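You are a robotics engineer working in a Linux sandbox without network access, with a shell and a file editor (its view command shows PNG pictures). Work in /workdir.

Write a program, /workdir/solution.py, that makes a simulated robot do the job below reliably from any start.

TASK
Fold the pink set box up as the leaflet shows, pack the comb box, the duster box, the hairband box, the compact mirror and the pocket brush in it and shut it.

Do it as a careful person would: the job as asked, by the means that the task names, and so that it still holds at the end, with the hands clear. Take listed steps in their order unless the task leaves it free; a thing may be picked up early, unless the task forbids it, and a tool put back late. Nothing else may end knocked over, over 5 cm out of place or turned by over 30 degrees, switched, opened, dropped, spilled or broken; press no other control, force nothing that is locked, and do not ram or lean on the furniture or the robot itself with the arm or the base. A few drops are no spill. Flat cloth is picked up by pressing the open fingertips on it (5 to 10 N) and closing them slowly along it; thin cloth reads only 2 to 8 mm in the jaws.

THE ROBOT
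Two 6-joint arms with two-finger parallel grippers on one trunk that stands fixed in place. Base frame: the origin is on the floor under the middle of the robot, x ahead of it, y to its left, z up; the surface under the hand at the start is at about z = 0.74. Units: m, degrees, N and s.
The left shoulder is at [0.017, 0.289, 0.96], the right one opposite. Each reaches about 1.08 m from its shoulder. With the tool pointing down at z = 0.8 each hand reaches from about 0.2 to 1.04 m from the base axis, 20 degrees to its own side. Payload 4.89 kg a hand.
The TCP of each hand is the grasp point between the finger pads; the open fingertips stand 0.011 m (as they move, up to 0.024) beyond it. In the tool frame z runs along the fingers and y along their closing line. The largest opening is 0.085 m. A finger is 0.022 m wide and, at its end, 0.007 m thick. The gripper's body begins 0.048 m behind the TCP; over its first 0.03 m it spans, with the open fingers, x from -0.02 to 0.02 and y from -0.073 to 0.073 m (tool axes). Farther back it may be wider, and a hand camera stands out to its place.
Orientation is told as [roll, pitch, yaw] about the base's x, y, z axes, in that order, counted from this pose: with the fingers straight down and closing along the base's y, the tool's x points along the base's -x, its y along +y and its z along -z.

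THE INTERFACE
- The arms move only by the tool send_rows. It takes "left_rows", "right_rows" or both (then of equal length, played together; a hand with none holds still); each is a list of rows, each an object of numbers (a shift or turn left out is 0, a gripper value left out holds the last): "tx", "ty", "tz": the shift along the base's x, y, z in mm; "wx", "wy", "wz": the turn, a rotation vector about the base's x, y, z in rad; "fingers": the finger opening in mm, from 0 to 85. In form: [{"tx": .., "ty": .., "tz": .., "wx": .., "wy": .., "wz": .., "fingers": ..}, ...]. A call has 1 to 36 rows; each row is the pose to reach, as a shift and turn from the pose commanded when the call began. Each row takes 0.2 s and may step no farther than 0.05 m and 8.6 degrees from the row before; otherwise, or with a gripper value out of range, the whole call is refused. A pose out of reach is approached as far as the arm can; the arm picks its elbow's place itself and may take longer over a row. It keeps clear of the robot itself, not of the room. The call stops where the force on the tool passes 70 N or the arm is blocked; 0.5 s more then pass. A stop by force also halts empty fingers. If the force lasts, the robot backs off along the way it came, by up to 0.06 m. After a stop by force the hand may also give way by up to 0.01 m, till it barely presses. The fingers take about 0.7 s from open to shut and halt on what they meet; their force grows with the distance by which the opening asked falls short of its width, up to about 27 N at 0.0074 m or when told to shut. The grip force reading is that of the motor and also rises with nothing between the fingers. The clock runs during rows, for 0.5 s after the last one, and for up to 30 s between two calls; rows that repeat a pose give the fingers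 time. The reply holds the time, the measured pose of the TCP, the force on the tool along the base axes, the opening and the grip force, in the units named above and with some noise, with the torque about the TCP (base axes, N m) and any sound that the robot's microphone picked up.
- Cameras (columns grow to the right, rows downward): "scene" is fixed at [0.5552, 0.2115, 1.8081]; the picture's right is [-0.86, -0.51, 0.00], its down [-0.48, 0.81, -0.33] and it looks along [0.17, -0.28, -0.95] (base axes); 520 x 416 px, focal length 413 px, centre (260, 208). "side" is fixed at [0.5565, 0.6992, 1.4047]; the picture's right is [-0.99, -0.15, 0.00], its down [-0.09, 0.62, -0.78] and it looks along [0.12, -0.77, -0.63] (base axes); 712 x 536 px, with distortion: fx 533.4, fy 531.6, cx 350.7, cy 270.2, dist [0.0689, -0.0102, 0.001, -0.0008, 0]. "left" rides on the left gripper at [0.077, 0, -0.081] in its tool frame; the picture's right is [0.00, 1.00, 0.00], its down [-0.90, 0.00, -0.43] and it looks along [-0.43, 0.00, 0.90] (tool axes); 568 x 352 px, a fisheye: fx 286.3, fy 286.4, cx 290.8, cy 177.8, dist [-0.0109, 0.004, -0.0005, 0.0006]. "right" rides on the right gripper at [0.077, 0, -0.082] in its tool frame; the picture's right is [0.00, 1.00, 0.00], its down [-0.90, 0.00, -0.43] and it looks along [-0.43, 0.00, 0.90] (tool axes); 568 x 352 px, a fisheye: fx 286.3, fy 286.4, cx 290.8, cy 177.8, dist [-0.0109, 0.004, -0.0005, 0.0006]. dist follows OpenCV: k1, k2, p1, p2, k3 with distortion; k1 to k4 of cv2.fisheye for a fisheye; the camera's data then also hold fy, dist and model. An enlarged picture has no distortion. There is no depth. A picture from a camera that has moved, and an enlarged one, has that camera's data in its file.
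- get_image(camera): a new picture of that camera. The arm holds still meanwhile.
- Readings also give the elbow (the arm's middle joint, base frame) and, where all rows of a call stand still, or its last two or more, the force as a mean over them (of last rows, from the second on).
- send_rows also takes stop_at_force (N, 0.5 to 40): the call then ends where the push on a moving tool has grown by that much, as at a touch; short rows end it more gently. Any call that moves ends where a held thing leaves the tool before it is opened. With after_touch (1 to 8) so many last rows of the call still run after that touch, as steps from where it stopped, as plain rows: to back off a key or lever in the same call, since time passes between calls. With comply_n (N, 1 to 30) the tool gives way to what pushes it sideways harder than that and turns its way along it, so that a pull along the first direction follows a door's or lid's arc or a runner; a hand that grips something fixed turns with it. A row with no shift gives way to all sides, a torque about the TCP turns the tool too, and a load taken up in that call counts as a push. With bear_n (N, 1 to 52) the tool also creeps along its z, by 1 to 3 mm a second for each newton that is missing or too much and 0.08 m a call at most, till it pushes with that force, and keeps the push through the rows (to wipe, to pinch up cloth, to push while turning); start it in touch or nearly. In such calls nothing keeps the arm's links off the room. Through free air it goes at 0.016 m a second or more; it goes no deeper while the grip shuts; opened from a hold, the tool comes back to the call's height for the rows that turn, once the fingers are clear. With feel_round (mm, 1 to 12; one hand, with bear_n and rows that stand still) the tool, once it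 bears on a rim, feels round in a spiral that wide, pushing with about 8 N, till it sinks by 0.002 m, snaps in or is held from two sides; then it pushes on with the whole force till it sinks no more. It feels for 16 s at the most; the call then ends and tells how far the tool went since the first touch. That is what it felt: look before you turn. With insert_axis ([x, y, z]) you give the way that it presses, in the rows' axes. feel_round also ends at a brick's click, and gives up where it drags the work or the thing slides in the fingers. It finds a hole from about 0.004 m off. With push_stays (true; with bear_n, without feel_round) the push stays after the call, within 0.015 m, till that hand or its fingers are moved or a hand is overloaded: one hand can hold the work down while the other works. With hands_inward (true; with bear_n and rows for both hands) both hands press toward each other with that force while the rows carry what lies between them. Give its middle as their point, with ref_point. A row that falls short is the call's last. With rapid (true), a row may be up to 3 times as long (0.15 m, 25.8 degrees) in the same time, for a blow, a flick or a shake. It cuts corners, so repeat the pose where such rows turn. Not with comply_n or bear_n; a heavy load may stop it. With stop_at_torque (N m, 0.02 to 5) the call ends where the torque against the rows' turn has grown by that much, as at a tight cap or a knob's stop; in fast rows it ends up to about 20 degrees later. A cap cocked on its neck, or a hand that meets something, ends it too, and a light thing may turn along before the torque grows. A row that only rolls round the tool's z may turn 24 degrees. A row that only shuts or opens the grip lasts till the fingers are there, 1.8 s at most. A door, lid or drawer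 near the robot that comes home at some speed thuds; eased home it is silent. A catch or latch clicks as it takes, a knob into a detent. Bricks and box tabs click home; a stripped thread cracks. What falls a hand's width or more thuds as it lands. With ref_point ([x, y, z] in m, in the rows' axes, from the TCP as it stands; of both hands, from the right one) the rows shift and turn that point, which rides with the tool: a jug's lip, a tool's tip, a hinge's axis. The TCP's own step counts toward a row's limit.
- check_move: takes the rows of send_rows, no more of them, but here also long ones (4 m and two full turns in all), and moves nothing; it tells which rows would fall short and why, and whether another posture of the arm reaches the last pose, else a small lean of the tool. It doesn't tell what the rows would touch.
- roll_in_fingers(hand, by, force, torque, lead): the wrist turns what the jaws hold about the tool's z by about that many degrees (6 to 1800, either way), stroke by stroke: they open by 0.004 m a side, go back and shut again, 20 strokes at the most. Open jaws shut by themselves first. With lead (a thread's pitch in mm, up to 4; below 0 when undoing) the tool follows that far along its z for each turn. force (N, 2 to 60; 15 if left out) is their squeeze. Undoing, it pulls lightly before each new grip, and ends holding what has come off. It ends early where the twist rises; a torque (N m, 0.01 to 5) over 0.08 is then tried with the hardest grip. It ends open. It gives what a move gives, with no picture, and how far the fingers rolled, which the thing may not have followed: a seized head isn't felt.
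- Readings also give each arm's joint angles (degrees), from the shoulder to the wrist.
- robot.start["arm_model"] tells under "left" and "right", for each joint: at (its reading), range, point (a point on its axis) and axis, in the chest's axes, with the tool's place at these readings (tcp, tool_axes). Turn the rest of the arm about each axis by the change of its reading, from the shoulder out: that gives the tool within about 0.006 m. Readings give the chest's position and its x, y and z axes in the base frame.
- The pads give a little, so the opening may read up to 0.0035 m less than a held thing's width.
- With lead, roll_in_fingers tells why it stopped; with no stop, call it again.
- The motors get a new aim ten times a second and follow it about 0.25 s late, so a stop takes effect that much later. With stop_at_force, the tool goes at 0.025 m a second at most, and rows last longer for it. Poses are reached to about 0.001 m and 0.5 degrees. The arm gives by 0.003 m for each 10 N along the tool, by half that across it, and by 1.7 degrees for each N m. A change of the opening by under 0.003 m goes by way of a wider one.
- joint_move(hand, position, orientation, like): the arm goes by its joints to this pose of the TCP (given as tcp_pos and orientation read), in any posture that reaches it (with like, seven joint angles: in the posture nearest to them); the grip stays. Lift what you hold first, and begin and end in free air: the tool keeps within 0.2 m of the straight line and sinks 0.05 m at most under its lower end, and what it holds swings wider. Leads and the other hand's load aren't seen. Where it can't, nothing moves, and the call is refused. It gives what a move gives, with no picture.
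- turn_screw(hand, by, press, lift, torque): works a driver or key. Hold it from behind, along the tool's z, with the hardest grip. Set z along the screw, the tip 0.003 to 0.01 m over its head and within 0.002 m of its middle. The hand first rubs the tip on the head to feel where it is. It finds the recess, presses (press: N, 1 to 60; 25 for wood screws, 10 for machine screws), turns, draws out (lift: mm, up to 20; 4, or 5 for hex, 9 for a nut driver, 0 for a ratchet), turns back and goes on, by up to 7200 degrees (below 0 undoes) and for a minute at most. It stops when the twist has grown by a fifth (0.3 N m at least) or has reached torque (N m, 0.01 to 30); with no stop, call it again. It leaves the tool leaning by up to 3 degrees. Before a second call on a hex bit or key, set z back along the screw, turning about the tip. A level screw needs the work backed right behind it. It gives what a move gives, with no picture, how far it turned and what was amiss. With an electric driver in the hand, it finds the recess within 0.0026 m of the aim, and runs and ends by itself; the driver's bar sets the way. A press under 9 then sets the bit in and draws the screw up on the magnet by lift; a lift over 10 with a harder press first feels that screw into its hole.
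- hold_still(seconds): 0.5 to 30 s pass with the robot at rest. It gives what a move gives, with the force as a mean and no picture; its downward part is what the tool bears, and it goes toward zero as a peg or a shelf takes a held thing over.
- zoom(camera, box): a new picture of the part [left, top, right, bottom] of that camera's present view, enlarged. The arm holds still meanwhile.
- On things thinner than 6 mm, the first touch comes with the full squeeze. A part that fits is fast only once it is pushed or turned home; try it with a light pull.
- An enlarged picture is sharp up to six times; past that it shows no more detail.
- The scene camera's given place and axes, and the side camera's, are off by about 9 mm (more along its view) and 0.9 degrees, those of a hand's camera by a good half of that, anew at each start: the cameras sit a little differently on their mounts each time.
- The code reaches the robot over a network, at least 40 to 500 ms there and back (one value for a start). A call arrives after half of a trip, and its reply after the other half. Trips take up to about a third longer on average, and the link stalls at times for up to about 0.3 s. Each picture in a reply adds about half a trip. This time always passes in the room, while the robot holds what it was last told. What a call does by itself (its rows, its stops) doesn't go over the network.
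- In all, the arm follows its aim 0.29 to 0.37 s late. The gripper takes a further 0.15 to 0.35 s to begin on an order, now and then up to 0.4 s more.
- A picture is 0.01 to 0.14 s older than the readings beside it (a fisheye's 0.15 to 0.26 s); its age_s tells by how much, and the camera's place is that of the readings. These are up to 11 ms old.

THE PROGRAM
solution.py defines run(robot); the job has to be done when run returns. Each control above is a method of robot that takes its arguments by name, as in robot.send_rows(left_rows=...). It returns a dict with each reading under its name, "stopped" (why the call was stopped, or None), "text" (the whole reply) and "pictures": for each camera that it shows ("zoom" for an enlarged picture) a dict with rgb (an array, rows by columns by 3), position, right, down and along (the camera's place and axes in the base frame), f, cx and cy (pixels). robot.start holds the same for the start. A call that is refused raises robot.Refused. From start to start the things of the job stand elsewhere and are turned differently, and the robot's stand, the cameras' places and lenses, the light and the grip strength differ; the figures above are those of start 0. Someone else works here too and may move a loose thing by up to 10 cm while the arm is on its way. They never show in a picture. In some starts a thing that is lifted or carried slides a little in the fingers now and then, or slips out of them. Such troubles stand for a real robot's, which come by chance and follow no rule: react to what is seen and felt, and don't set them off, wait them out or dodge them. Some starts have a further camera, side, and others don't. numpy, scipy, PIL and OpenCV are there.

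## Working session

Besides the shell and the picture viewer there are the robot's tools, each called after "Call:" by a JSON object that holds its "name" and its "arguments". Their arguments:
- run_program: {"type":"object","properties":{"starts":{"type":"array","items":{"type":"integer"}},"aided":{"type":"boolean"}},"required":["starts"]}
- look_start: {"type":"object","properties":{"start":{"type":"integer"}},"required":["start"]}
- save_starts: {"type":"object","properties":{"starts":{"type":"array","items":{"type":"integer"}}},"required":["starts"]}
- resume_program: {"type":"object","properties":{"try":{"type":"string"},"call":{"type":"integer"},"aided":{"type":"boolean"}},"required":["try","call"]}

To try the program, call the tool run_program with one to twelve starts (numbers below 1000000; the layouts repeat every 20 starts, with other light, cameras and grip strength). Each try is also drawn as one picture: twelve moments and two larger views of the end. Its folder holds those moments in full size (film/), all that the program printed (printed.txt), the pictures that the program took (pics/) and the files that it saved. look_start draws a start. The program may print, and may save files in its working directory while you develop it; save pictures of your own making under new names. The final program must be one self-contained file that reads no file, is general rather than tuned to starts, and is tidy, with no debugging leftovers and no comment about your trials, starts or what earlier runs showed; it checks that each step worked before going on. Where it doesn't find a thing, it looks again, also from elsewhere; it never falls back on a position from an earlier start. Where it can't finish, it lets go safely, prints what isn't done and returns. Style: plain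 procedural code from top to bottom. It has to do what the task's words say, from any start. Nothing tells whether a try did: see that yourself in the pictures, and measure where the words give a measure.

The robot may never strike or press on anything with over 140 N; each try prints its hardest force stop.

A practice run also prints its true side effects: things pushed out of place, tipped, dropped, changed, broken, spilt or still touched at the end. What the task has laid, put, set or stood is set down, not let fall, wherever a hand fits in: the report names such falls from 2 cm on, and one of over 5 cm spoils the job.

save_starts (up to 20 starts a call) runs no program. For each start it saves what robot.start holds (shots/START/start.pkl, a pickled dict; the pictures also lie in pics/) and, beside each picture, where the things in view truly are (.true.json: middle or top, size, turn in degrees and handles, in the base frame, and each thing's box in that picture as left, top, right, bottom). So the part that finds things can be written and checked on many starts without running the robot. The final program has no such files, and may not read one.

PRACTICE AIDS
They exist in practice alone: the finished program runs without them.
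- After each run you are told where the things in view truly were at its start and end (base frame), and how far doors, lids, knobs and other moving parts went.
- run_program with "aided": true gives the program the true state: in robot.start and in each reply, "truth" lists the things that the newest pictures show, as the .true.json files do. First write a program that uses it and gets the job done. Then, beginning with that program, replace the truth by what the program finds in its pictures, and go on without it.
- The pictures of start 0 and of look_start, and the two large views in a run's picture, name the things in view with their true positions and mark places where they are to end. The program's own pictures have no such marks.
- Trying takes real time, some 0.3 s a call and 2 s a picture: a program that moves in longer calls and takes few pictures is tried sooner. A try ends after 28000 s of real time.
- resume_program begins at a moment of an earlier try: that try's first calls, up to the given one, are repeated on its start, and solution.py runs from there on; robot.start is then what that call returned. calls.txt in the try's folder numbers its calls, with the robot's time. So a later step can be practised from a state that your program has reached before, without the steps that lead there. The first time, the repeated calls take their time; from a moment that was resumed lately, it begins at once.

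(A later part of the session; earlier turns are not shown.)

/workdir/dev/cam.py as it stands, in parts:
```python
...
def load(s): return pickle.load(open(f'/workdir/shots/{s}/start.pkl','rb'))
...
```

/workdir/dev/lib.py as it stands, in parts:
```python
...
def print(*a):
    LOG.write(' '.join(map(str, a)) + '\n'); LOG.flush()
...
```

View /workdir/dev/a.png

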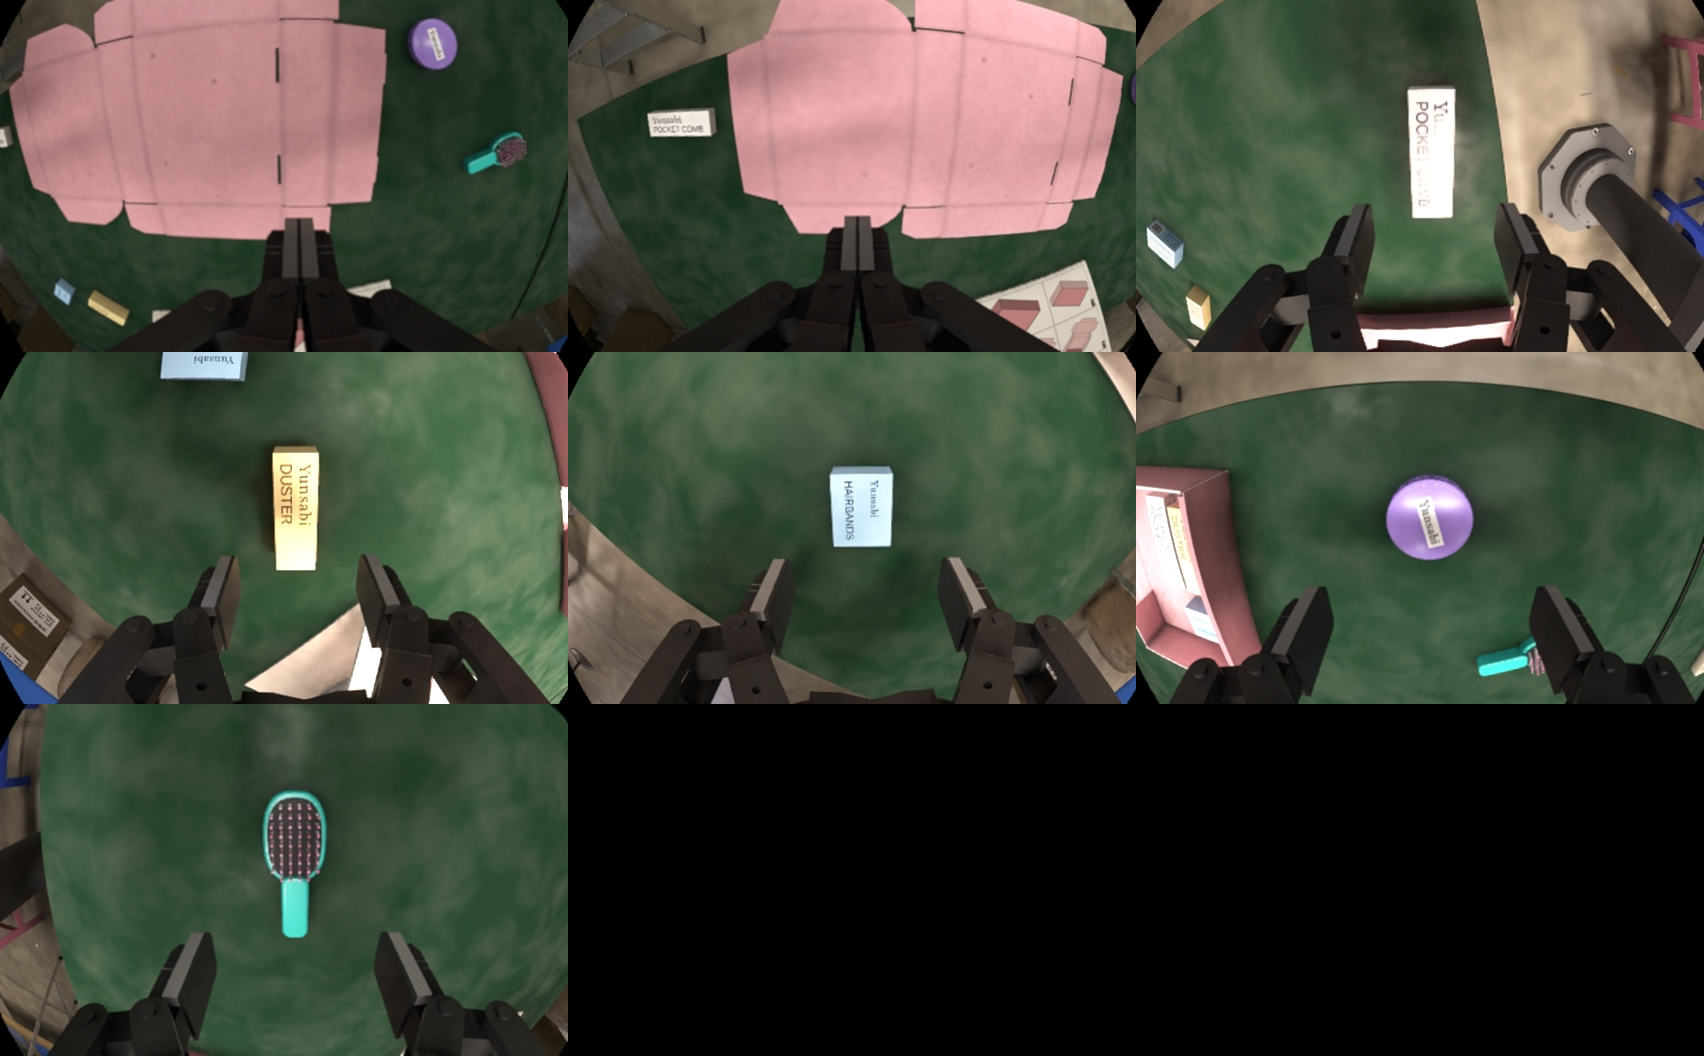

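```bash
cd /workdir; ls; ls dev; cat dev/lib.py
```

```text
__pycache__
dev
pics
runs
shots
solution.py
start0
a.png
b.png
cam.py
e1.py
e10.py
e11.py
e12.py
e13.py
e14.py
e15.py
e16.py
e17.py
e18.py
e19.py
e2.py
e20.py
e21.py
e22.py
e23.py
e24.py
e25.py
e3.py
e4.py
e5.py
e6.py
e7.py
e8.py
e9.py
f.py
geom.py
lg.py
lib.py
mk.sh
rec.py
rect.py
sheet.py
survey.py
wrap.py
import numpy as np, time, cv2
from PIL import Image
from scipy.spatial.transform import Rotation as Rot
R0 = np.diag([-1.0, 1.0, -1.0])
S = {}
LOG = open('log.txt', 'w')
def print(*a):
    LOG.write(' '.join(map(str, a)) + '\n'); LOG.flush()
def unit(v):
    v = np.asarray(v, float); return v / np.linalg.norm(v)
def read_pose(r, h):
    return np.array(r[h + '_tcp_pos']) * 1000, Rot.from_euler('xyz', r[h + '_orientation'], degrees=True).as_matrix() @ R0
def init(robot):
    S['robot'] = robot; S['last'] = robot.start; S['n'] = 0; S['t0']=time.time()
    for h in ('left', 'right'):
        S[h] = read_pose(robot.start, h) + (robot.start[h + '_width'] * 1000,)
        if S[h][2] < 1: S[h] = S[h][:2] + (0,)
        S[h] = S[h][:2] + (min(85, S[h][2]),)
def set_frame(c, Y):
    Y = unit([Y[0], Y[1], 0]); X = np.array([Y[1], -Y[0], 0])
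    if X[0] < 0: X = -X
    S['O'] = np.array([c[0], c[1], 740.0]); S['M'] = np.column_stack([X, Y, [0, 0, 1]])
    S['B'], S['F'] = ('left', 'right') if Y[1] > 0 else ('right', 'left')
def truth_frame(truth):
    T = {t['name']: t for t in truth}
    b = T['pink set box']; a = np.radians(b['yaw'])
    set_frame(np.array(b['centre']) * 1000, [-np.sin(a), np.cos(a)])
def W(p): return S['O'] + S['M'] @ np.asarray(p, float)
def toW(p): return S['M'].T @ (np.asarray(p, float) - S['O'])
def tipz(w): return 24.0 - 13.0 * (w / 85.0) ** 2.2
def pose(p, d=(0, 0, -1), c=(-1, 0, 0), w=0, ref=None):
    """tool point ref (default the middle of the tips) at work point p; d along fingers; c camera side"""
    z = unit(S['M'] @ np.asarray(d, float)); x = S['M'] @ np.asarray(c, float); x = unit(x - z * (x @ z))
    R = np.column_stack([x, np.cross(z, x), z])
    if ref is None: ref = (0, 0, tipz(w))
    return (W(p) - R @ np.asarray(ref, float), R, w)
def between(a, b, t):
    return (a[0] + (b[0] - a[0]) * t, Rot.from_rotvec(Rot.from_matrix(b[1] @ a[1].T).as_rotvec() * t).as_matrix() @ a[1], b[2])
def nsteps(a, b, step):
    ang = np.degrees(Rot.from_matrix(b[1] @ a[1].T).magnitude())
    return max(1, int(np.ceil(max(np.linalg.norm(b[0] - a[0]) / step, ang / 8.4))))
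def fill(h, way, step):
    out = []; a = S[h]
    for b in way:
        n = nsteps(a, b, step)
        out += [between(a, b, (i + 1) / n) for i in range(n)]; a = b
    return out
def torows(h, seq):
    rows = []
    for p, R, w in seq:
        t = p - S[h][0]; v = Rot.from_matrix(R @ S[h][1].T).as_rotvec()
        rows.append(dict(tx=float(t[0]), ty=float(t[1]), tz=float(t[2]), wx=float(v[0]), wy=float(v[1]), wz=float(v[2]), fingers=float(w)))
    return rows
def go(ways, step=45, tag='', **kw):
    old = {h: S[h] for h in ('left', 'right')}
    r = go1(ways, step, tag, **kw)
    for k in range(2):
        if r['stopped'] and 'held thing' in r['text'] and not S.get('holding'):
            import re
            n = int(re.search(r'stopped in row (\d+)', r['text']).group(1)) - 1 + S['i0']
            r = go1({h: S['seqs'][h][n:] if h in S['seqs'] else [old[h]] for h in old}, step, tag + ' again', **kw)
    return r
def go1(ways, step=45, tag='', **kw):
    seqs = {h: fill(h, w, step) for h, w in ways.items()}
    n = max(map(len, seqs.values()))
    for h in seqs: seqs[h] += [seqs[h][-1]] * (n - len(seqs[h]))
    for i in range(0, n, 36):
        first = {h: S[h] for h in seqs}; S['seqs'] = seqs; S['i0'] = i
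        r = S['robot'].send_rows(**{h + '_rows': torows(h, s[i:i + 36]) for h, s in seqs.items()}, **kw)
        S['last'] = r; S['n'] += 1
        for h, s in seqs.items():
            S[h] = s[i:i + 36][-1]
        extra = [l for l in r['text'].split('\n') if not l.startswith(('time_s', 'left_', 'right_', 'chest', 'left joints', 'right joints', 'truth'))]
        msg = f"[{S['n']}] t={r['time_s']} rt={time.time() - S['t0']:.0f} {tag} "
        for h in seqs:
            p, R = read_pose(r, h)
            msg += f"{h[0]} err={np.round(S['M'].T @ (p - S[h][0]), 1)} {np.degrees(Rot.from_matrix(R @ S[h][1].T).magnitude()):.1f}deg w={r[h + '_width'] * 1000:.1f} "
            if r['stopped']:
                if 'stop_at_force' in kw:
                    u = unit(S[h][0] - first[h][0]) if np.linalg.norm(S[h][0] - first[h][0]) > 0 else np.zeros(3)
                    S[h] = (first[h][0] + u * ((p - first[h][0]) @ u), S[h][1], S[h][2])
                else: S[h] = (p, R, S[h][2])
        if (r['stopped'] or 'out of reach' in r['text']) and 'stop_at_force' not in kw:
            for h in ('left', 'right'): S[h] = read_pose(r, h) + (S[h][2],)
        msg += ' '.join(f"F{h[0]}={np.round(S['M'].T @ np.array(r.get(h + '_mean force', r[h + '_ft_force'])), 1)}" for h in ('left', 'right'))
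        print(msg, *[e[:150] for e in extra])
        if 'out of reach' in r['text']: print('!!!!!! FELL SHORT')
        if r['stopped']: break
    return r
def project(cam, P):
    d = np.asarray(P, float) / 1000 - cam['position']
    return np.array([cam['cx'] + cam['f'] * (d @ cam['right']) / (d @ cam['along']), cam['cy'] + cam['f'] * (d @ cam['down']) / (d @ cam['along'])])
CAMS = {}
def show_truth(r):
    if 'truth' not in r: return
    s = ''
    for t in r['truth']:
        if 'now' in t:
            if abs(t['now']) > 0.6: s += f"{t['name'][13:]}={t['now']:.1f} "
        elif t['name'] == 'pink set box': s += f"box={np.round(toW(np.array(t['centre']) * 1000), 0)} yaw={t['yaw']} tilt={t['tilt']} "
    print('    truth:', s)
def snap(name, cam='side', at=(0, 0, 20), half=200):
    if cam in ('left', 'right') or half is None:
        r = S['robot'].get_image(camera=cam); pic = r['pictures'][cam]
    else:
        if cam not in CAMS:
            CAMS[cam] = S['robot'].start.get('pictures', {}).get(cam)
            if CAMS[cam] is None:
                CAMS[cam] = S['robot'].get_image(camera=cam)['pictures'][cam]; S['n'] += 1
        c = CAMS[cam]; u, v = project(c, W(at)); H, Wd = c['rgb'].shape[:2]
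        k = half * c['f'] / np.linalg.norm(W(at) - c['position'] * 1000)
        kx, ky = min(k, Wd / 2), min(k * H / Wd, H / 2)
        u = np.clip(u, kx, Wd - kx); v = np.clip(v, ky, H - ky)
        r = S['robot'].zoom(camera=cam, box=[int(u - kx), int(v - ky), int(u + kx), int(v + ky)]); pic = r['pictures']['zoom']
    S['n'] += 1
    Image.fromarray(pic['rgb']).save(f"s{S['n']:03d}_{name}.png"); print(f"[{S['n']}] snap {name}"); show_truth(r)
    return r
sind = lambda a: np.sin(np.radians(a))
cosd = lambda a: np.cos(np.radians(a))
def angle(r, name):
    for t in r['truth']:
        if t['name'] == 'pink set box ' + name: return t['now']

def variant():
    import os, re
    m = re.search(r'start(\d+)', os.getcwd()); print('cwd', os.getcwd())
    return int(m.group(1)) // 20 if m else None
def wait(t):
    S['robot'].hold_still(seconds=t); S['n'] += 1
def edge_pose(hinge, n, th, r, dz=0, lean=0, c=None, w=0):
    """the tip edge that faces the card lies at radius r, angle th about the hinge. lean>0: top toward the box"""
    n = np.array(n, float); up = np.array([0, 0, 1.0])
    d = -up * cosd(lean) + n * sind(lean)
    back = n * cosd(lean) + up * sind(lean)
    p = np.array(hinge, float) + n * r * cosd(th) + up * (r * sind(th) + dz) + back * (6.5 + w / 2)
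    return pose(p, d=d, c=c, w=w)
def up(h, z=70):
    p, R, w = S[h]; return (p + [0, 0, z], R, w)
def retruth(r):
    T = {t['name']: t for t in r['truth']}
    if 'pink set box' in T: truth_frame(r['truth'])
def force(h):
    r = S['last']; return S['M'].T @ np.array(r.get(h + '_mean force', r[h + '_ft_force']))
def tip(h):
    p, R = read_pose(S['last'], h); return toW(p + R[:, 2] * tipz(S['last'][h + '_width'] * 1000))
PIV = {'right side': (106.1, 0), 'left side': (-106.1, 0), 'front wall': (0, -84.6), 'back wall': (0, 84.6)}
PIV2 = {'lid': ((0, 136.7), 1), 'lid flap': ((0, 298.6), 2), 'left lid wing': ((-102.5, 218.1), 2), 'right lid wing': ((102.5, 218.1), 2), 'wall top': ((0, -136.8), 1), 'inner wall': ((0, -141.3), 1)}
def truth_frame(truth):
    T = {t['name'][13:]: t for t in truth if t['name'].startswith('pink set box')}
    if '' not in T: return
    A = [(0, 0)]; Bp = [T['']['centre'][:2]]
    for n, t in T.items():
        if n in PIV: A.append(PIV[n]); Bp.append(t['pivot'][:2])
        elif n in PIV2 and t['pivot'][2] < 0.7425: A.append(PIV2[n][0]); Bp.append(t['pivot'][:2])
    A = np.array(A, float); Bp = np.array(Bp) * 1000; a0 = np.radians(T['']['yaw'])
    a = A - A.mean(0); b = Bp - Bp.mean(0); wgt = 60.0 ** 2
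    yaw = np.arctan2((a[:, 0] * b[:, 1] - a[:, 1] * b[:, 0]).sum() + wgt * np.sin(a0), (a * b).sum() + wgt * np.cos(a0))
    Rm = np.array([[np.cos(yaw), -np.sin(yaw)], [np.sin(yaw), np.cos(yaw)]])
    set_frame(Bp.mean(0) - Rm @ A.mean(0), Rm[:, 1])
def pad_pose(hinge, n, th, r, dz=0, lean=-2.5, c=None, w=85):
    """open jaws; the outer finger's pad edge lies at radius r, angle th about the hinge"""
    n = np.array(n, float); up = np.array([0, 0, 1.0])
    d = -up * cosd(lean) + n * sind(lean)
    back = n * cosd(lean) + up * sind(lean)
    p = np.array(hinge, float) + n * r * cosd(th) + up * (r * sind(th) + dz) - back * (w / 2)
    return pose(p, d=d, c=c, w=w)
def press(h, x, y, d, c, z=-5, high=70):
    go({h: [pose((x, y, high), d=d, c=c), pose((x, y, 8), d=d, c=c), pose((x, y, 1), d=d, c=c)] + [pose((x, y, z), d=d, c=c)] * 3}, tag='hold')
```

```bash
cd /workdir; cat dev/f.py; echo ------; cat dev/e25.py; echo -----; cat dev/wrap.py; cat dev/mk.sh; cat dev/cam.py; cat dev/rec.py
```

```text
UP = np.array([0, 0, 1.0])
dB, cB = (0, -0.2, -1), (0, 1, 0); dF, cF = (0, 0.2, -1), (0, -1, 0); cN = (-1, 0, 0)
def npose(hinge, n, th, r, dz=0, lean=0, c=None, w=0):
    """lean > 0: top away from the box"""
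    n = np.array(n, float)
    d = -UP * cosd(lean) - n * sind(lean); back = n * cosd(lean) - UP * sind(lean)
    return pose(np.array(hinge, float) + n * r * cosd(th) + UP * (r * sind(th) + dz) + back * 11, d=d, c=c, w=w)
def g(*a, **k):
    r = go(*a, **k); show_truth(r); return r
def rise(h, z=75): return up(h, max(0, z - toW(S[h][0])[2] + 24))
def catch(h, hinge, n, L, c, pre=4):
    E = lambda th, r, dz=0: npose(hinge, n, th, r, dz, 0, c)
    go({h: [rise(h), E(0, L + 6, 75), E(0, L + 6, 40), E(0, L + 6, 8)] + [E(0, L + 6, 1)] * 2 + [E(0, L + 5, -2)]})
    go({h: fill(h, [E(0, L - pre, -2.5)], 2) + [E(0, L - pre, -2.5)] * 2})
    return [E(t * 53 / L, L - pre - 0.4 * (i + 1), -1) for i, t in enumerate([8, 16, 24, 32])]
def overfold(h, hinge, n, L, c, top, hold):
    E = lambda th, r, dz=0: npose(hinge, n, th, r, dz, 0, c)
    way = catch(h, hinge, n, L, c)
    way += [E(46, L - 6, -1), E(58, L - 6, -1), E(72, L - 8)] + [E(t, L - 10) for t in (86, 100, 115, top - 14, top - 4, top)]
    g({h: way + [way[-1]] * 2}, tag='over'); wait(hold)
    go({h: [E(110, L - 4), E(80, L), E(60, L + 10), E(60, L + 10, 25)]})
def ear(h, sx, sy, c, top, hold, lean=15, z0=7, dz=0):
    def E(a, r=38, z=z0, off=0):
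        d = np.array([-sx * sind(a), sy * cosd(a), 0]); n = np.array([sx * cosd(a), sy * sind(a), 0])
        return pose(np.array([sx * 106, sy * 82.3, z]) + r * d + n * (11 * abs(n[0]) + 11.5 * abs(n[1]) + 1 + off), d=-UP * cosd(lean) - n * sind(lean), c=c)
    way = [rise(h), E(0, 40, 75, 15), E(0, 40, 30, 15), E(0, 40, z0, 15)] + [E(a, z=z0 + dz * min(a, 100) / 100) for a in np.linspace(0, top, 11)]
    g({h: way + [way[-1]] * 2}, tag='ear'); wait(hold)
    go({h: [E(120, z=z0 + dz), E(90, z=z0 + dz), E(60, 45, z0 + dz), E(60, 45, 75)]})
def nudge(h, sx, y):
    Q = lambda x, z: pose((sx * (x + 11), y, z), c=cN)
    g({h: [rise(h), Q(125, 75), Q(125, 35), Q(112, 35), Q(106, 35), Q(104.5, 35), Q(104.5, 35), Q(104.5, 35)]}, tag='nudge')
    go({h: [Q(125, 35), Q(125, 75)]})
def front_up(F, v):
    hinge, n = (0, -139, 0), (0, -1, 0)
    E = lambda th, r, dz=0: npose(hinge, n, th, r, dz, 0, cF)
    A = lambda psi, rho: npose((0, -84.6, 0), n, psi, rho, 0, 0, cF)
    al = [86, 86, 86, 86][v]; rho = 81
    way = catch(F, hinge, n, 53, cF) + [E(44, 47.5, -1), E(56, 47.5, -1), E(68, 47.5, -1), E(68, 47.5, -1 - (88 - rho))]
    g({F: way + [A(p, rho) for p in np.linspace(35, al + 26, 8)]}, tag='arc')
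    H = (0, -84.6 - 56.7 * cosd(al), 56.7 * sind(al)); e = rho - 41
    T = lambda t: npose(H, n, t, e, 0, 0, cF)
    g({F: [T(t) for t in (155, 168, 178)]}, tag='top')
    Q = lambda y, z, lean=0: npose((0, y, z), (0, 1, 0), 0, 0, 0, lean, cF)
    for way in ([Q(-69, 51), Q(-68, 45)], [Q(-67, 39), Q(-66, 34)], [Q(-67, 27, 3), Q(-71, 22, 6)], [Q(-75, 20, 10)] * 2, [Q(-78, 20, 10)] * 2):
        r = g({F: way}, tag='down')
    return Q
def lidpt(al, be, e): return np.array([0, 84.6 + 52.1 * cosd(al) + e * cosd(al + be), 52.1 * sind(al) + e * sind(al + be)])
def LP(al, be, e, lean, off=0.85):
    T = al + be
    return npose(lidpt(al, be, e) + off * np.array([0, sind(T), -cosd(T)]), (0, 1, 0), 0, 0, 0, lean, cB)
def lid_up(B, v):
    hinge, n = (0, 136.7, 0), (0, 1, 0)
    way = catch(B, hinge, n, 162.8, cB, pre=3)
    E = lambda th, r, lean, s=0: npose(np.array(hinge) + s * np.array([0, -sind(lean), -cosd(lean)]), n, th, r, -1, lean, cB)
    g({B: way + [E(12, 158, 8), E(14, 158.5, 16), E(16, 159, 24, 2), E(18, 160, 32, 5), E(20, 161, 40, 10), E(22, 162, 45, 16), E(25, 162, 45, 25)]}, tag='lid')
    P = lambda psi, rho, lean: npose((0, 84.6, 0), n, psi, rho, 0, lean, cB)
    g({B: [P(p, 187, 45) for p in (22, 28, 34, 40)]}, tag='lid arc'); snap('lid', 'scene', (0, 120, 50), 200)
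    g({B: [P(p, 186, 45 - (p - 40) * 0.4) for p in (48, 56, 64, 72, 80, 88, 96, 103)]}, tag='lid arc'); snap('lid', 'scene', (0, 120, 50), 200)
def close(F, B, v):
    go({F: [up(F, 20), pose((0, -50, 70), d=(0, 0.3, -1), c=cF), pose((0, -110, 70), d=dF, c=cF), pose((0, -110, 20), d=dF, c=cF), pose((0, -98, 20), d=(0, 0.05, -1), c=cF)]})
    al = [84, 85, 87, 88][v]; e = 137
    for T in (125, 145, 158, 165, 170, 175, 179, 181):
        a = al if T < 170 else al + (90 - al) * min(1, (T - 165) / 12)
        r = g({B: [LP(a, T - a, e, 8)]}, step=12, tag=f'close {T}')
        if T in (158, 170, 181): snap('close', 'side', (0, 0, 40), 170)
        if r['stopped'] or abs(force(B)).max() > 25: break
    wait(6)
    go({B: [up(B, 10), up(B, 150)], F: [pose((0, -130, 20), c=cF), pose((0, -180, 150), c=cF)]}, step=25)
    snap('end', 'side', (0, 0, 40), 170); wait(5); snap('end', 'scene', (0, 0, 40), 170)
def FPt(al, be, ph, r):
    a = al + be + ph
    return lidpt(al, be, 161.9) + r * np.array([0, cosd(a), sind(a)]) + 0.85 * np.array([0, sind(a), -cosd(a)])
def eB(p, lean): return npose(p, (0, 1, 0), 0, 0, 0, lean, cB)
def eF(p, lean): return npose(p, (0, -1, 0), 0, 0, 0, lean, cF)
SLOT = {'comb box': ((-38, -2), 'X', 30, 3), 'duster box': ((-40, -46), 'X', 28, 11), 'hairband box': ((50, -38), 'Y', 40, 6),
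        'compact mirror': ((48, 36), 'Y', 55, 3), 'pocket brush': ((-36, 44), 'X', 40, 3)}
def pack(name, T, to=None):
    t = [t for t in T if t['name'] == name][0]
    (sx, sy), ax, w, zt = SLOT[name]
    h = 'left' if t['centre'][1] > 0 else 'right'
    p = toW(np.array(t['centre']) * 1000); a = np.radians(t['yaw']); c = np.array([np.cos(a), np.sin(a), 0])
    if name == 'compact mirror': c = np.array([-1.0, 0, 0])
    if c @ (np.array(t['centre']) - [0.06, 0.42 if h == 'left' else -0.42, 0]) > 0: c = -c
    c = S['M'].T @ c; ref = (0, 0, tipz(w))
    G = lambda z, o: pose((p[0], p[1], z), c=c, w=o, ref=ref)
    o = min(85, w + 26)
    go({h: [rise(h, 90), G(90, o), G(90, o), G(90, o)]}); snap('item', h)
    go({h: [G(30, o), G(zt, o)]}); g({h: [G(zt, w - 12)] * 2}, tag='grip ' + name)
    w2 = S['last'][h + '_width'] * 1000; S['holding'] = True
    c2 = cN if ax == 'X' else (cB if h == S['B'] else cF); z0 = 2.2; hi = 68 + zt
    if to is not None: sx, sy = p[:2] + to; c2 = c; z0 = 0.5; hi = 20
    P = lambda z, o: pose((sx, sy, z), c=c2, w=o, ref=ref)
    g({h: [G(hi, w - 12), P(hi, w - 12), P(hi, w - 12), P(min(hi, 30), w - 12), P(zt + 8, w - 12), P(zt + z0, w - 12), P(zt + z0, w - 12)]}, tag='set')
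    S['holding'] = False
    go({h: [P(zt + z0, w2 + 7)] * 2}); g({h: [P(60, w2 + 7), P(90, w2 + 7)]}, tag='left it')
    if to is not None: t['centre'] = list(W((sx, sy, 8)) / 1000)
    return h
def latch(F, x0=-20, w=70):
    def Rp(y, z, roll, yaw, lean, w):
        Rm = Rot.from_euler('yxz', [-roll, -lean, -yaw], degrees=True).as_matrix()
        d, c, u = Rm @ [0, 0, -1], Rm @ [0, -1, 0], Rm @ [1, 0, 0]
        return pose(np.array([x0 - 15, y, z]) - 11 * c + w / 2 * u, d=d, c=c, w=w)
    Q = lambda y, z, lean=0, w=0: npose((0, y, z), (0, 1, 0), 0, 0, 0, lean, cF)
    p, R, _ = S[F]
    g({F: [(p, R, w)] * 2}, tag='open')
    g({F: [Rp(-78, 26, a, 0, 10, w) for a in (0, 8, 16, 24, 30, 35)] + [Rp(-78.5, 25, 35, 7, 5, w), Rp(-79, 25, 35, 14, 0, w), Rp(-81, 24, 35, 14, 0, w)] + [Rp(-82.5, 23, 35, 14, 0, w)] * 2}, tag='roll')
    for y, z in ((-82.5, 6), (-82.5, 2), (-82.5, -2), (-82.5, -6), (-82.5, -10), (-84, -14)):
        r = g({F: [Rp(y, z, 35, 14, 0, w)] * 3}, tag=f'latch {z}')
        if 'click' in r['text']: break
    else: raise RuntimeError('no click')
    g({F: [Rp(-80, 25, 35, 14, 0, w), Rp(-65, 30, 35, 10, 0, w), pose((0, -40, 45), d=dF, c=cF, w=w), pose((0, -40, 45), d=dF, c=cF)]}, tag='off')
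------
def run(robot):
    init(robot); truth_frame(robot.start['truth']); v = variant() % 4; nd = 1
    T0 = [dict(t) for t in robot.start['truth']]
    F, B = S['F'], S['B']
    pack('comb box', T0, np.array([0, 70]))
    go({F: [pose((120, -60, 75), c=cN)], B: [pose((0, 70, 75), d=dB, c=cB)]})
    press(B, 0, 70, dB, cB)
    sd = (153, 6)
    overfold(F, (106, -60, 0), (1, 0, 0), 52.3, cN, *sd)
    retruth(snap('sideA'))
    overfold(F, (-106, -60, 0), (-1, 0, 0), 52.3, cN, *sd)
    retruth(snap('sideB'))
    k = dict(z0=7, dz=0)
    ear(F, -1, -1, cN, 161, 2, **k)
    if nd: nudge(F, -1, -60)
    ear(F, 1, -1, cN, 161, 2, **k)
    if nd: nudge(F, 1, -60)
    retruth(snap('ears'))
    front_up(F, v); latch(F)
    d3 = (0, 0.2, -1)
    go({B: [up(B), pose((-100, 150, 100), c=cN)], F: [pose((0, -45, 30), d=d3, c=cF)]})
    press(F, 0, -45, d3, cF, high=20)
    ear(B, -1, 1, cN, 163, 2, **k); ear(B, 1, 1, cN, 163, 2, **k); retruth(snap('backears'))
    go({B: [rise(B), pose((150, 260, 90), c=cN)], F: [rise(F, 90)]})
    press(F, 0, 150, dF, cF, high=90)
    overfold(B, (102.5, 260, 0), (1, 0, 0), 45.5, cN, 160, 3); retruth(snap('wingA'))
    overfold(B, (-102.5, 260, 0), (-1, 0, 0), 45.5, cN, 160, 3); retruth(snap('wingB'))
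    E = lambda th, r, dz=0: npose((0, 298.6, 0), (0, 1, 0), th, r, dz, 0, cB)
    way = catch(B, (0, 298.6, 0), (0, 1, 0), 45.4, cB) + [E(46, 39.4, -1), E(58, 39.4, -1), E(72, 37.4), E(86, 35.4), E(100, 35.4), E(100, 35.4)]
    g({B: way}, tag='flap'); wait(5); go({B: [E(80, 40), E(55, 44), E(45, 50), E(45, 55, 45)]})
    park = {F: pose((-50, -250, 120), c=cN, w=60), B: pose((-50, 300, 120), c=cN, w=60)}
    go({F: [rise(F, 100), park[F]], B: [rise(B, 100)]})
    retruth(snap('flap', 'scene', (0, 100, 20), 250))
    for name in SLOT:
        h = pack(name, T0)
        if name in ('hairband box', 'pocket brush'): go({h: [park[h]]})
    retruth(snap('packed', 'scene', (0, 20, 50), 200))
    def J(al, be, ph, w, back=0):
        a = al + be + ph; u = np.array([0, cosd(a), sind(a)])
        return pose(lidpt(al, be, 161.9) + u * (18 + back), d=-u, c=cN, w=w, ref=(0, 0, 24))
    ridge = lambda z: pose((0, -85, z), d=(0, sind(30), -cosd(30)), c=cF)
    g({F: [ridge(100), ridge(100), ridge(60), ridge(53), ridge(49), ridge(49), ridge(49)], B: [J(0, 0, 80, 60, 60), J(0, 0, 80, 60, 60), J(0, 0, 80, 60, 20), J(0, 0, 80, 60)]}, tag='ridge'); g({B: [J(0, 0, 80, 0)] * 2}, tag='pinch')
    A = lambda a, w=0, back=0: J(a, min(a, 14), max(40, 80 - 0.55 * (a + min(a, 14))), w, back)
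    g({B: [A(a) for a in (2, 6, 12, 20, 30, 40, 50, 58, 60, 60)]}, tag='raise'); wait(4)
    go({B: [A(a) for a in (50, 40, 30)] + [J(22, 6, 58, 0)]}); go({B: [J(22, 6, 58, 70)] * 2})
    go({B: [J(22, 6, 58, 70, 50), eB((0, 370, 180), 30), eB((0, 345, 40), 50), eB((0, 310, 28), 50)]}); retruth(snap('lidrest', 'side', (0, 120, 50), 200))
    go({B: [LP(8, 3, 135, 50)]})
    g({B: [LP(min(89, t - 6), t - min(89, t - 6), 130, np.clip(108 - t, 30, 50)) for t in (18, 24, 30, 36, 44, 52, 60, 69, 77, 85, 93, 101, 109)]}, step=20, tag='up'); snap('up', 'scene', (0, 0, 40), 170)
    e = [125, 45, 75, 110][v]
    stop = lambda y, z: npose((0, y, z), (0, -1, 0), 0, 0, 0, 40, cF)
    g({B: [LP(89, 20, e, 30)]}, step=20, tag='slide')
    go({F: [ridge(60), eF((0, -140, 80), 25), eF((0, -140, 125), 25)]})
    g({B: [LP(89, t - 89, e, 25) for t in (117, 125, 133, 141, 147, 152, 155, 155)]}, step=20, tag='down'); snap('close', 'scene', (0, 0, 40), 170)
    g({F: [eF(FPt(90, 66, 45, 33), 25)] + [eF(FPt(90, 66, 64, 33), 25)] * 2}, tag='touch')
    if v == 0: g({B: [up(B, 20), eB((0, 115, 130), 25), eB((0, 110, 40), 25), eB((0, 86, 40), 25), eB((0, 86, 40), 25)]}, step=25, tag='behind')
    for part in (((66, 76, 33), (66, 90, 33), (66, 104, 33), (67, 113, 33)), ((72, 112, 31), (76, 110, 26)), ((79, 106, 20), (80, 100, 18))):
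        ways = {F: [eF(FPt(90, *k), 25) for k in part]}
        if v: ways[B] = [LP(90, k[0], e, 25) for k in part]
        g(ways, step=20, tag=f'tuck {part[-1]}')
    snap('tucked', 'scene', (0, 0, 40), 170)
    if v == 0:
        g({F: [eF((0, -100, 70), 25), eF((0, -100, 110), 25), eF((0, -55, 110), 10), eF((0, -55, 90), 10)]}, tag='over')
        g({F: [eF((0, -55, z), 10) for z in (80, 70, 60, 56, 55, 55, 55)]}, tag='home')
    else:
        g({F: [eF((0, -110, 70), 30), stop(-110, 35), stop(-87, 35)]}, tag='stop')
        g({B: [LP(90, be, e, 25) for be in (84, 88)] + [LP(90, 88, 130, 25), LP(90, 90.5, 130, 25), LP(90, 90.5, 130, 25)]}, step=15, tag='home')
    snap('home', 'scene', (0, 0, 40), 170); wait(8)
    g({B: [up(B, 10), up(B, 150)], F: [up(F, 10), up(F, 150)] if v == 0 else [stop(-130, 45), stop(-180, 150)]}, step=25)
    snap('end', 'side', (0, 0, 40), 170); wait(10); snap('end', 'scene', (0, 0, 40), 170)
-----

# ---- dev wrapper: records replies; replays the first calls of an earlier try when resuming
import pickle as _pk, os as _os
_inner_run = run
class _Rec:
    def __init__(s, robot):
        s.robot = robot; s.Refused = robot.Refused; s.past = []; s.i = 0; s.start = robot.start
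        if RESUME:
            with open(f'/workdir/runs/{RESUME[0]}/rec.pkl', 'rb') as f:
                s.start = _pk.load(f)
                while len(s.past) < RESUME[1]: s.past.append(_pk.load(f))
        s.f = open('rec.pkl', 'wb'); _pk.dump(dict(s.start), s.f)
    def __getattr__(s, name):
        def call(**kw):
            if s.i < len(s.past):
                n, r = s.past[s.i]
                assert n == name, (s.i, n, name)
            else:
                try: r = dict(getattr(s.robot, name)(**kw))
                except s.Refused as e: r = str(e)
            s.i += 1; _pk.dump((name, r), s.f); s.f.flush()
            if isinstance(r, str): raise s.Refused(r)
            return r
        return call
def run(robot):
    try: _inner_run(_Rec(robot))
    except Exception:
        import traceback; print(traceback.format_exc())
#!/bin/bash
# mk.sh eN [try call]
cd /workdir
if [ -n "$2" ]; then R="('$2', $3)"; else R=None; fi
(cat dev/lib.py dev/f.py dev/$1.py; echo "RESUME = $R"; cat dev/wrap.py) > solution.py; python3 -m py_compile solution.py
import numpy as np, cv2, pickle, json, glob
def rays(cam, uv):
    uv=np.asarray(uv,float).reshape(-1,1,2)
    K=np.array([[cam['f'],0,cam['cx']],[0,cam.get('fy',cam['f']),cam['cy']],[0,0,1.]])
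    if cam.get('model')=='fisheye': n=cv2.fisheye.undistortPoints(uv,K,np.array(cam['dist'],float))
    elif 'dist' in cam: n=cv2.undistortPoints(uv,K,np.array(cam['dist'],float))
    else: n=cv2.undistortPoints(uv,K,np.zeros(5))
    n=n.reshape(-1,2)
    d=n[:,:1]*np.array(cam['right'])+n[:,1:]*np.array(cam['down'])+np.array(cam['along'])
    return d/np.linalg.norm(d,axis=1,keepdims=True)
def tri(cams,uvs):
    A=np.zeros((3,3));b=np.zeros(3)
    for c,uv in zip(cams,uvs):
        d=rays(c,uv)[0];P=np.eye(3)-np.outer(d,d);A+=P;b+=P@np.array(c['position'])
    return np.linalg.solve(A,b)
def load(s): return pickle.load(open(f'/workdir/shots/{s}/start.pkl','rb'))
def truth(s):
    T={}
    for f in glob.glob(f'/workdir/shots/{s}/pics/*.true.json'):
        for t in json.load(open(f))['things']: T.setdefault(t['name'],t)
    return T
import pickle, numpy as np
def rec(run):
    out=[]
    with open(f'/workdir/runs/{run}/rec.pkl','rb') as f:
        out.append(('start',pickle.load(f)))
        while True:
            try: out.append(pickle.load(f))
            except EOFError: return out
```

```bash
cd /workdir; ls runs | tail -30; ls shots; nproc; free -g; cat dev/lg.py; cat dev/sheet.py; cat dev/rect.py; python3 -c "import cv2, scipy, numpy; print(cv2.__version__, scipy.__version__, numpy.__version__)"
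```

```text
022_start11
023_start11
024_start11
025_start11
026_start11
026_start31
026_start51
026_start71
027_start11
027_start31
027_start51
027_start71
028_start11
029_start11
030_start14
030_start34
030_start54
030_start74
031_start114
031_start134
031_start14
031_start154
031_start34
031_start54
031_start74
031_start94
032_start14
032_start34
032_start54
032_start74
0
1
10
11
12
13
14
15
16
17
18
19
2
3
4
5
6
7
8
9
2
               total        used        free      shared  buff/cache   available
Mem:               3           0           3           0           0           3
Swap:              0           0           0
import sys, re, glob
SH = {'pink set box': 'box'}
def short(n):
    w = n.split()
    return {'inner wall': 'iw', 'wall top': 'wt', 'front wall': 'fw', 'back wall': 'bw', 'lid': 'lid', 'lid flap': 'flap'}.get(n) or (w[0][0] + ('s' if 'side' in n else 'w' if 'wing' in n else w[1][0] + 'e'))
args = sys.argv[1:]; lo = 0; hi = 10 ** 6
while args and args[-1].isdigit() and len(args[-1]) <= 3 and len(args) > 1:
    x = int(args.pop())
    if lo: hi = lo
    lo = x
for a in args:
  for d in sorted(glob.glob(f'/workdir/runs/{a}*' if '_' not in a else f'/workdir/runs/{a}')):
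    print('==', d.split('/')[-1]); last = {}; cur = None; out = []; box = None
    for l in open(d + '/log.txt'):
        l = l.rstrip()
        m = re.match(r'\[(\d+)\] (.*)', l)
        if m:
            n = int(m.group(1)); s = m.group(2)
            s = re.sub(r't=\S+ rt=\S+ ', '', s)
            s = re.sub(r'[lr] err=\[[^\]]*\] \S+deg w=(\S+) ', lambda q: '' if float(q.group(1)) < 1 else f'w={q.group(1)} ', s)
            def ff(q):
                v = [float(x) for x in q.group(2).split()]
                return '' if max(map(abs, v)) < 1.5 else f"{q.group(1)}({','.join(f'{x:.0f}' for x in v)})"
            s = re.sub(r'F([lr])=\[([^\]]*)\]', ff, s); s = re.sub(r'\s+', ' ', s)
            cur = [n, s, '', bool(re.search('stop|heard|reach|left the', s))]; out.append(cur)
        elif l.startswith('    truth:') and cur:
            t = l[10:]; b = re.search(r'box=\[([^\]]*)\] yaw=(\S+) tilt=(\S+)', t); ch = []
            if b:
                v = [float(x) for x in b.group(1).split()]; nb = (round(v[0]), round(v[1]), round(float(b.group(3))))
                if max(map(abs, nb)) > 1 and nb != box: ch.append('box%s' % (nb,))
                box = nb; t = t.replace(b.group(0), '')
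            for nme, val in re.findall(r'([a-z ]+)=(-?[\d.]+)', t):
                k = short(nme.strip()); val = float(val)
                if abs(val - last.get(k, 0)) > 1.4: ch.append(f'{k}={val:.0f}'); last[k] = val
            cur[2] = ' '.join(ch); cur[3] = cur[3] or bool(ch)
        elif not l.startswith('cwd') and cur: out.append([cur[0], l[:200], '', True])
    for n, s, ch, show in out:
        if show and lo <= n <= hi: print(n, s, '|', ch)
import sys, glob, numpy as np
from PIL import Image, ImageDraw
import os
d=sys.argv[1] if len(sys.argv)>1 and sys.argv[1]!='-' else sorted(glob.glob('/workdir/runs/*'))[-1]
if not os.path.isdir(d): d=glob.glob(f'/workdir/runs/{d}*')[0]
fs=sorted(glob.glob(d+'/s[0-9]*.png'))
if len(sys.argv)>2 and sys.argv[2]!='-': fs=[f for f in fs if any(k in os.path.basename(f) for k in sys.argv[2].split(','))]
cols=int(sys.argv[3]) if len(sys.argv)>3 else 3
w=int(sys.argv[4]) if len(sys.argv)>4 else 500; h=int(w*0.76)
out=Image.new('RGB',(cols*w,((len(fs)+cols-1)//cols)*h))
for i,f in enumerate(fs):
    im=Image.open(f).convert('RGB'); k=min(w/im.width,h/im.height); im=im.resize((int(im.width*k),int(im.height*k)),Image.LANCZOS)
    ImageDraw.Draw(im).text((4,4),os.path.basename(f),fill=(255,255,0)); out.paste(im,((i%cols)*w,(i//cols)*h))
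out.save('/workdir/dev/a.png'); print(d,len(fs))
import json, numpy as np, cv2
from PIL import Image
R='runs/002_start15/pics/'
cam=json.load(open(R+'008_zoom.json')); im=np.array(Image.open(R+'008_zoom.png').convert('RGB'))
c=np.array([0.581,0.011,0.742]); yaw=np.radians(144.0)
X=np.array([np.cos(yaw),np.sin(yaw),0]);Y=np.array([-np.sin(yaw),np.cos(yaw),0])
s=2.5
xs=np.arange(-200,200,1/s); ys=np.arange(-230,370,1/s)
P=c+(ys[None,:,None]*Y+xs[:,None,None]*X)/1000
d=P-np.array(cam['position'])
u=cam['cx']+cam['f']*(d@cam['right'])/(d@cam['along']); v=cam['cy']+cam['f']*(d@cam['down'])/(d@cam['along'])
out=cv2.remap(im,u.astype('f4'),v.astype('f4'),cv2.INTER_CUBIC)
Image.fromarray(out).save('dev/a.png')
4.12.0 1.16.1 2.3.5
```

```bash
cd /workdir; python3 - <<'E'
import sys; sys.path.insert(0,'dev')
from cam import *
import numpy as np, cv2
from PIL import Image
ims=[]
for s in range(20):
    st=load(s); im=st['pictures']['scene']['rgb'].copy()
    cv2.putText(im,str(s)+(' side' if 'side' in st['pictures'] else ''),(5,25),0,0.9,(255,255,0),2)
    ims.append(cv2.resize(im,(390,312),interpolation=cv2.INTER_AREA))
Image.fromarray(np.vstack([np.hstack(ims[i*5:i*5+5]) for i in range(4)])).save('dev/a.png')
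E
```

```text
(no output)
```

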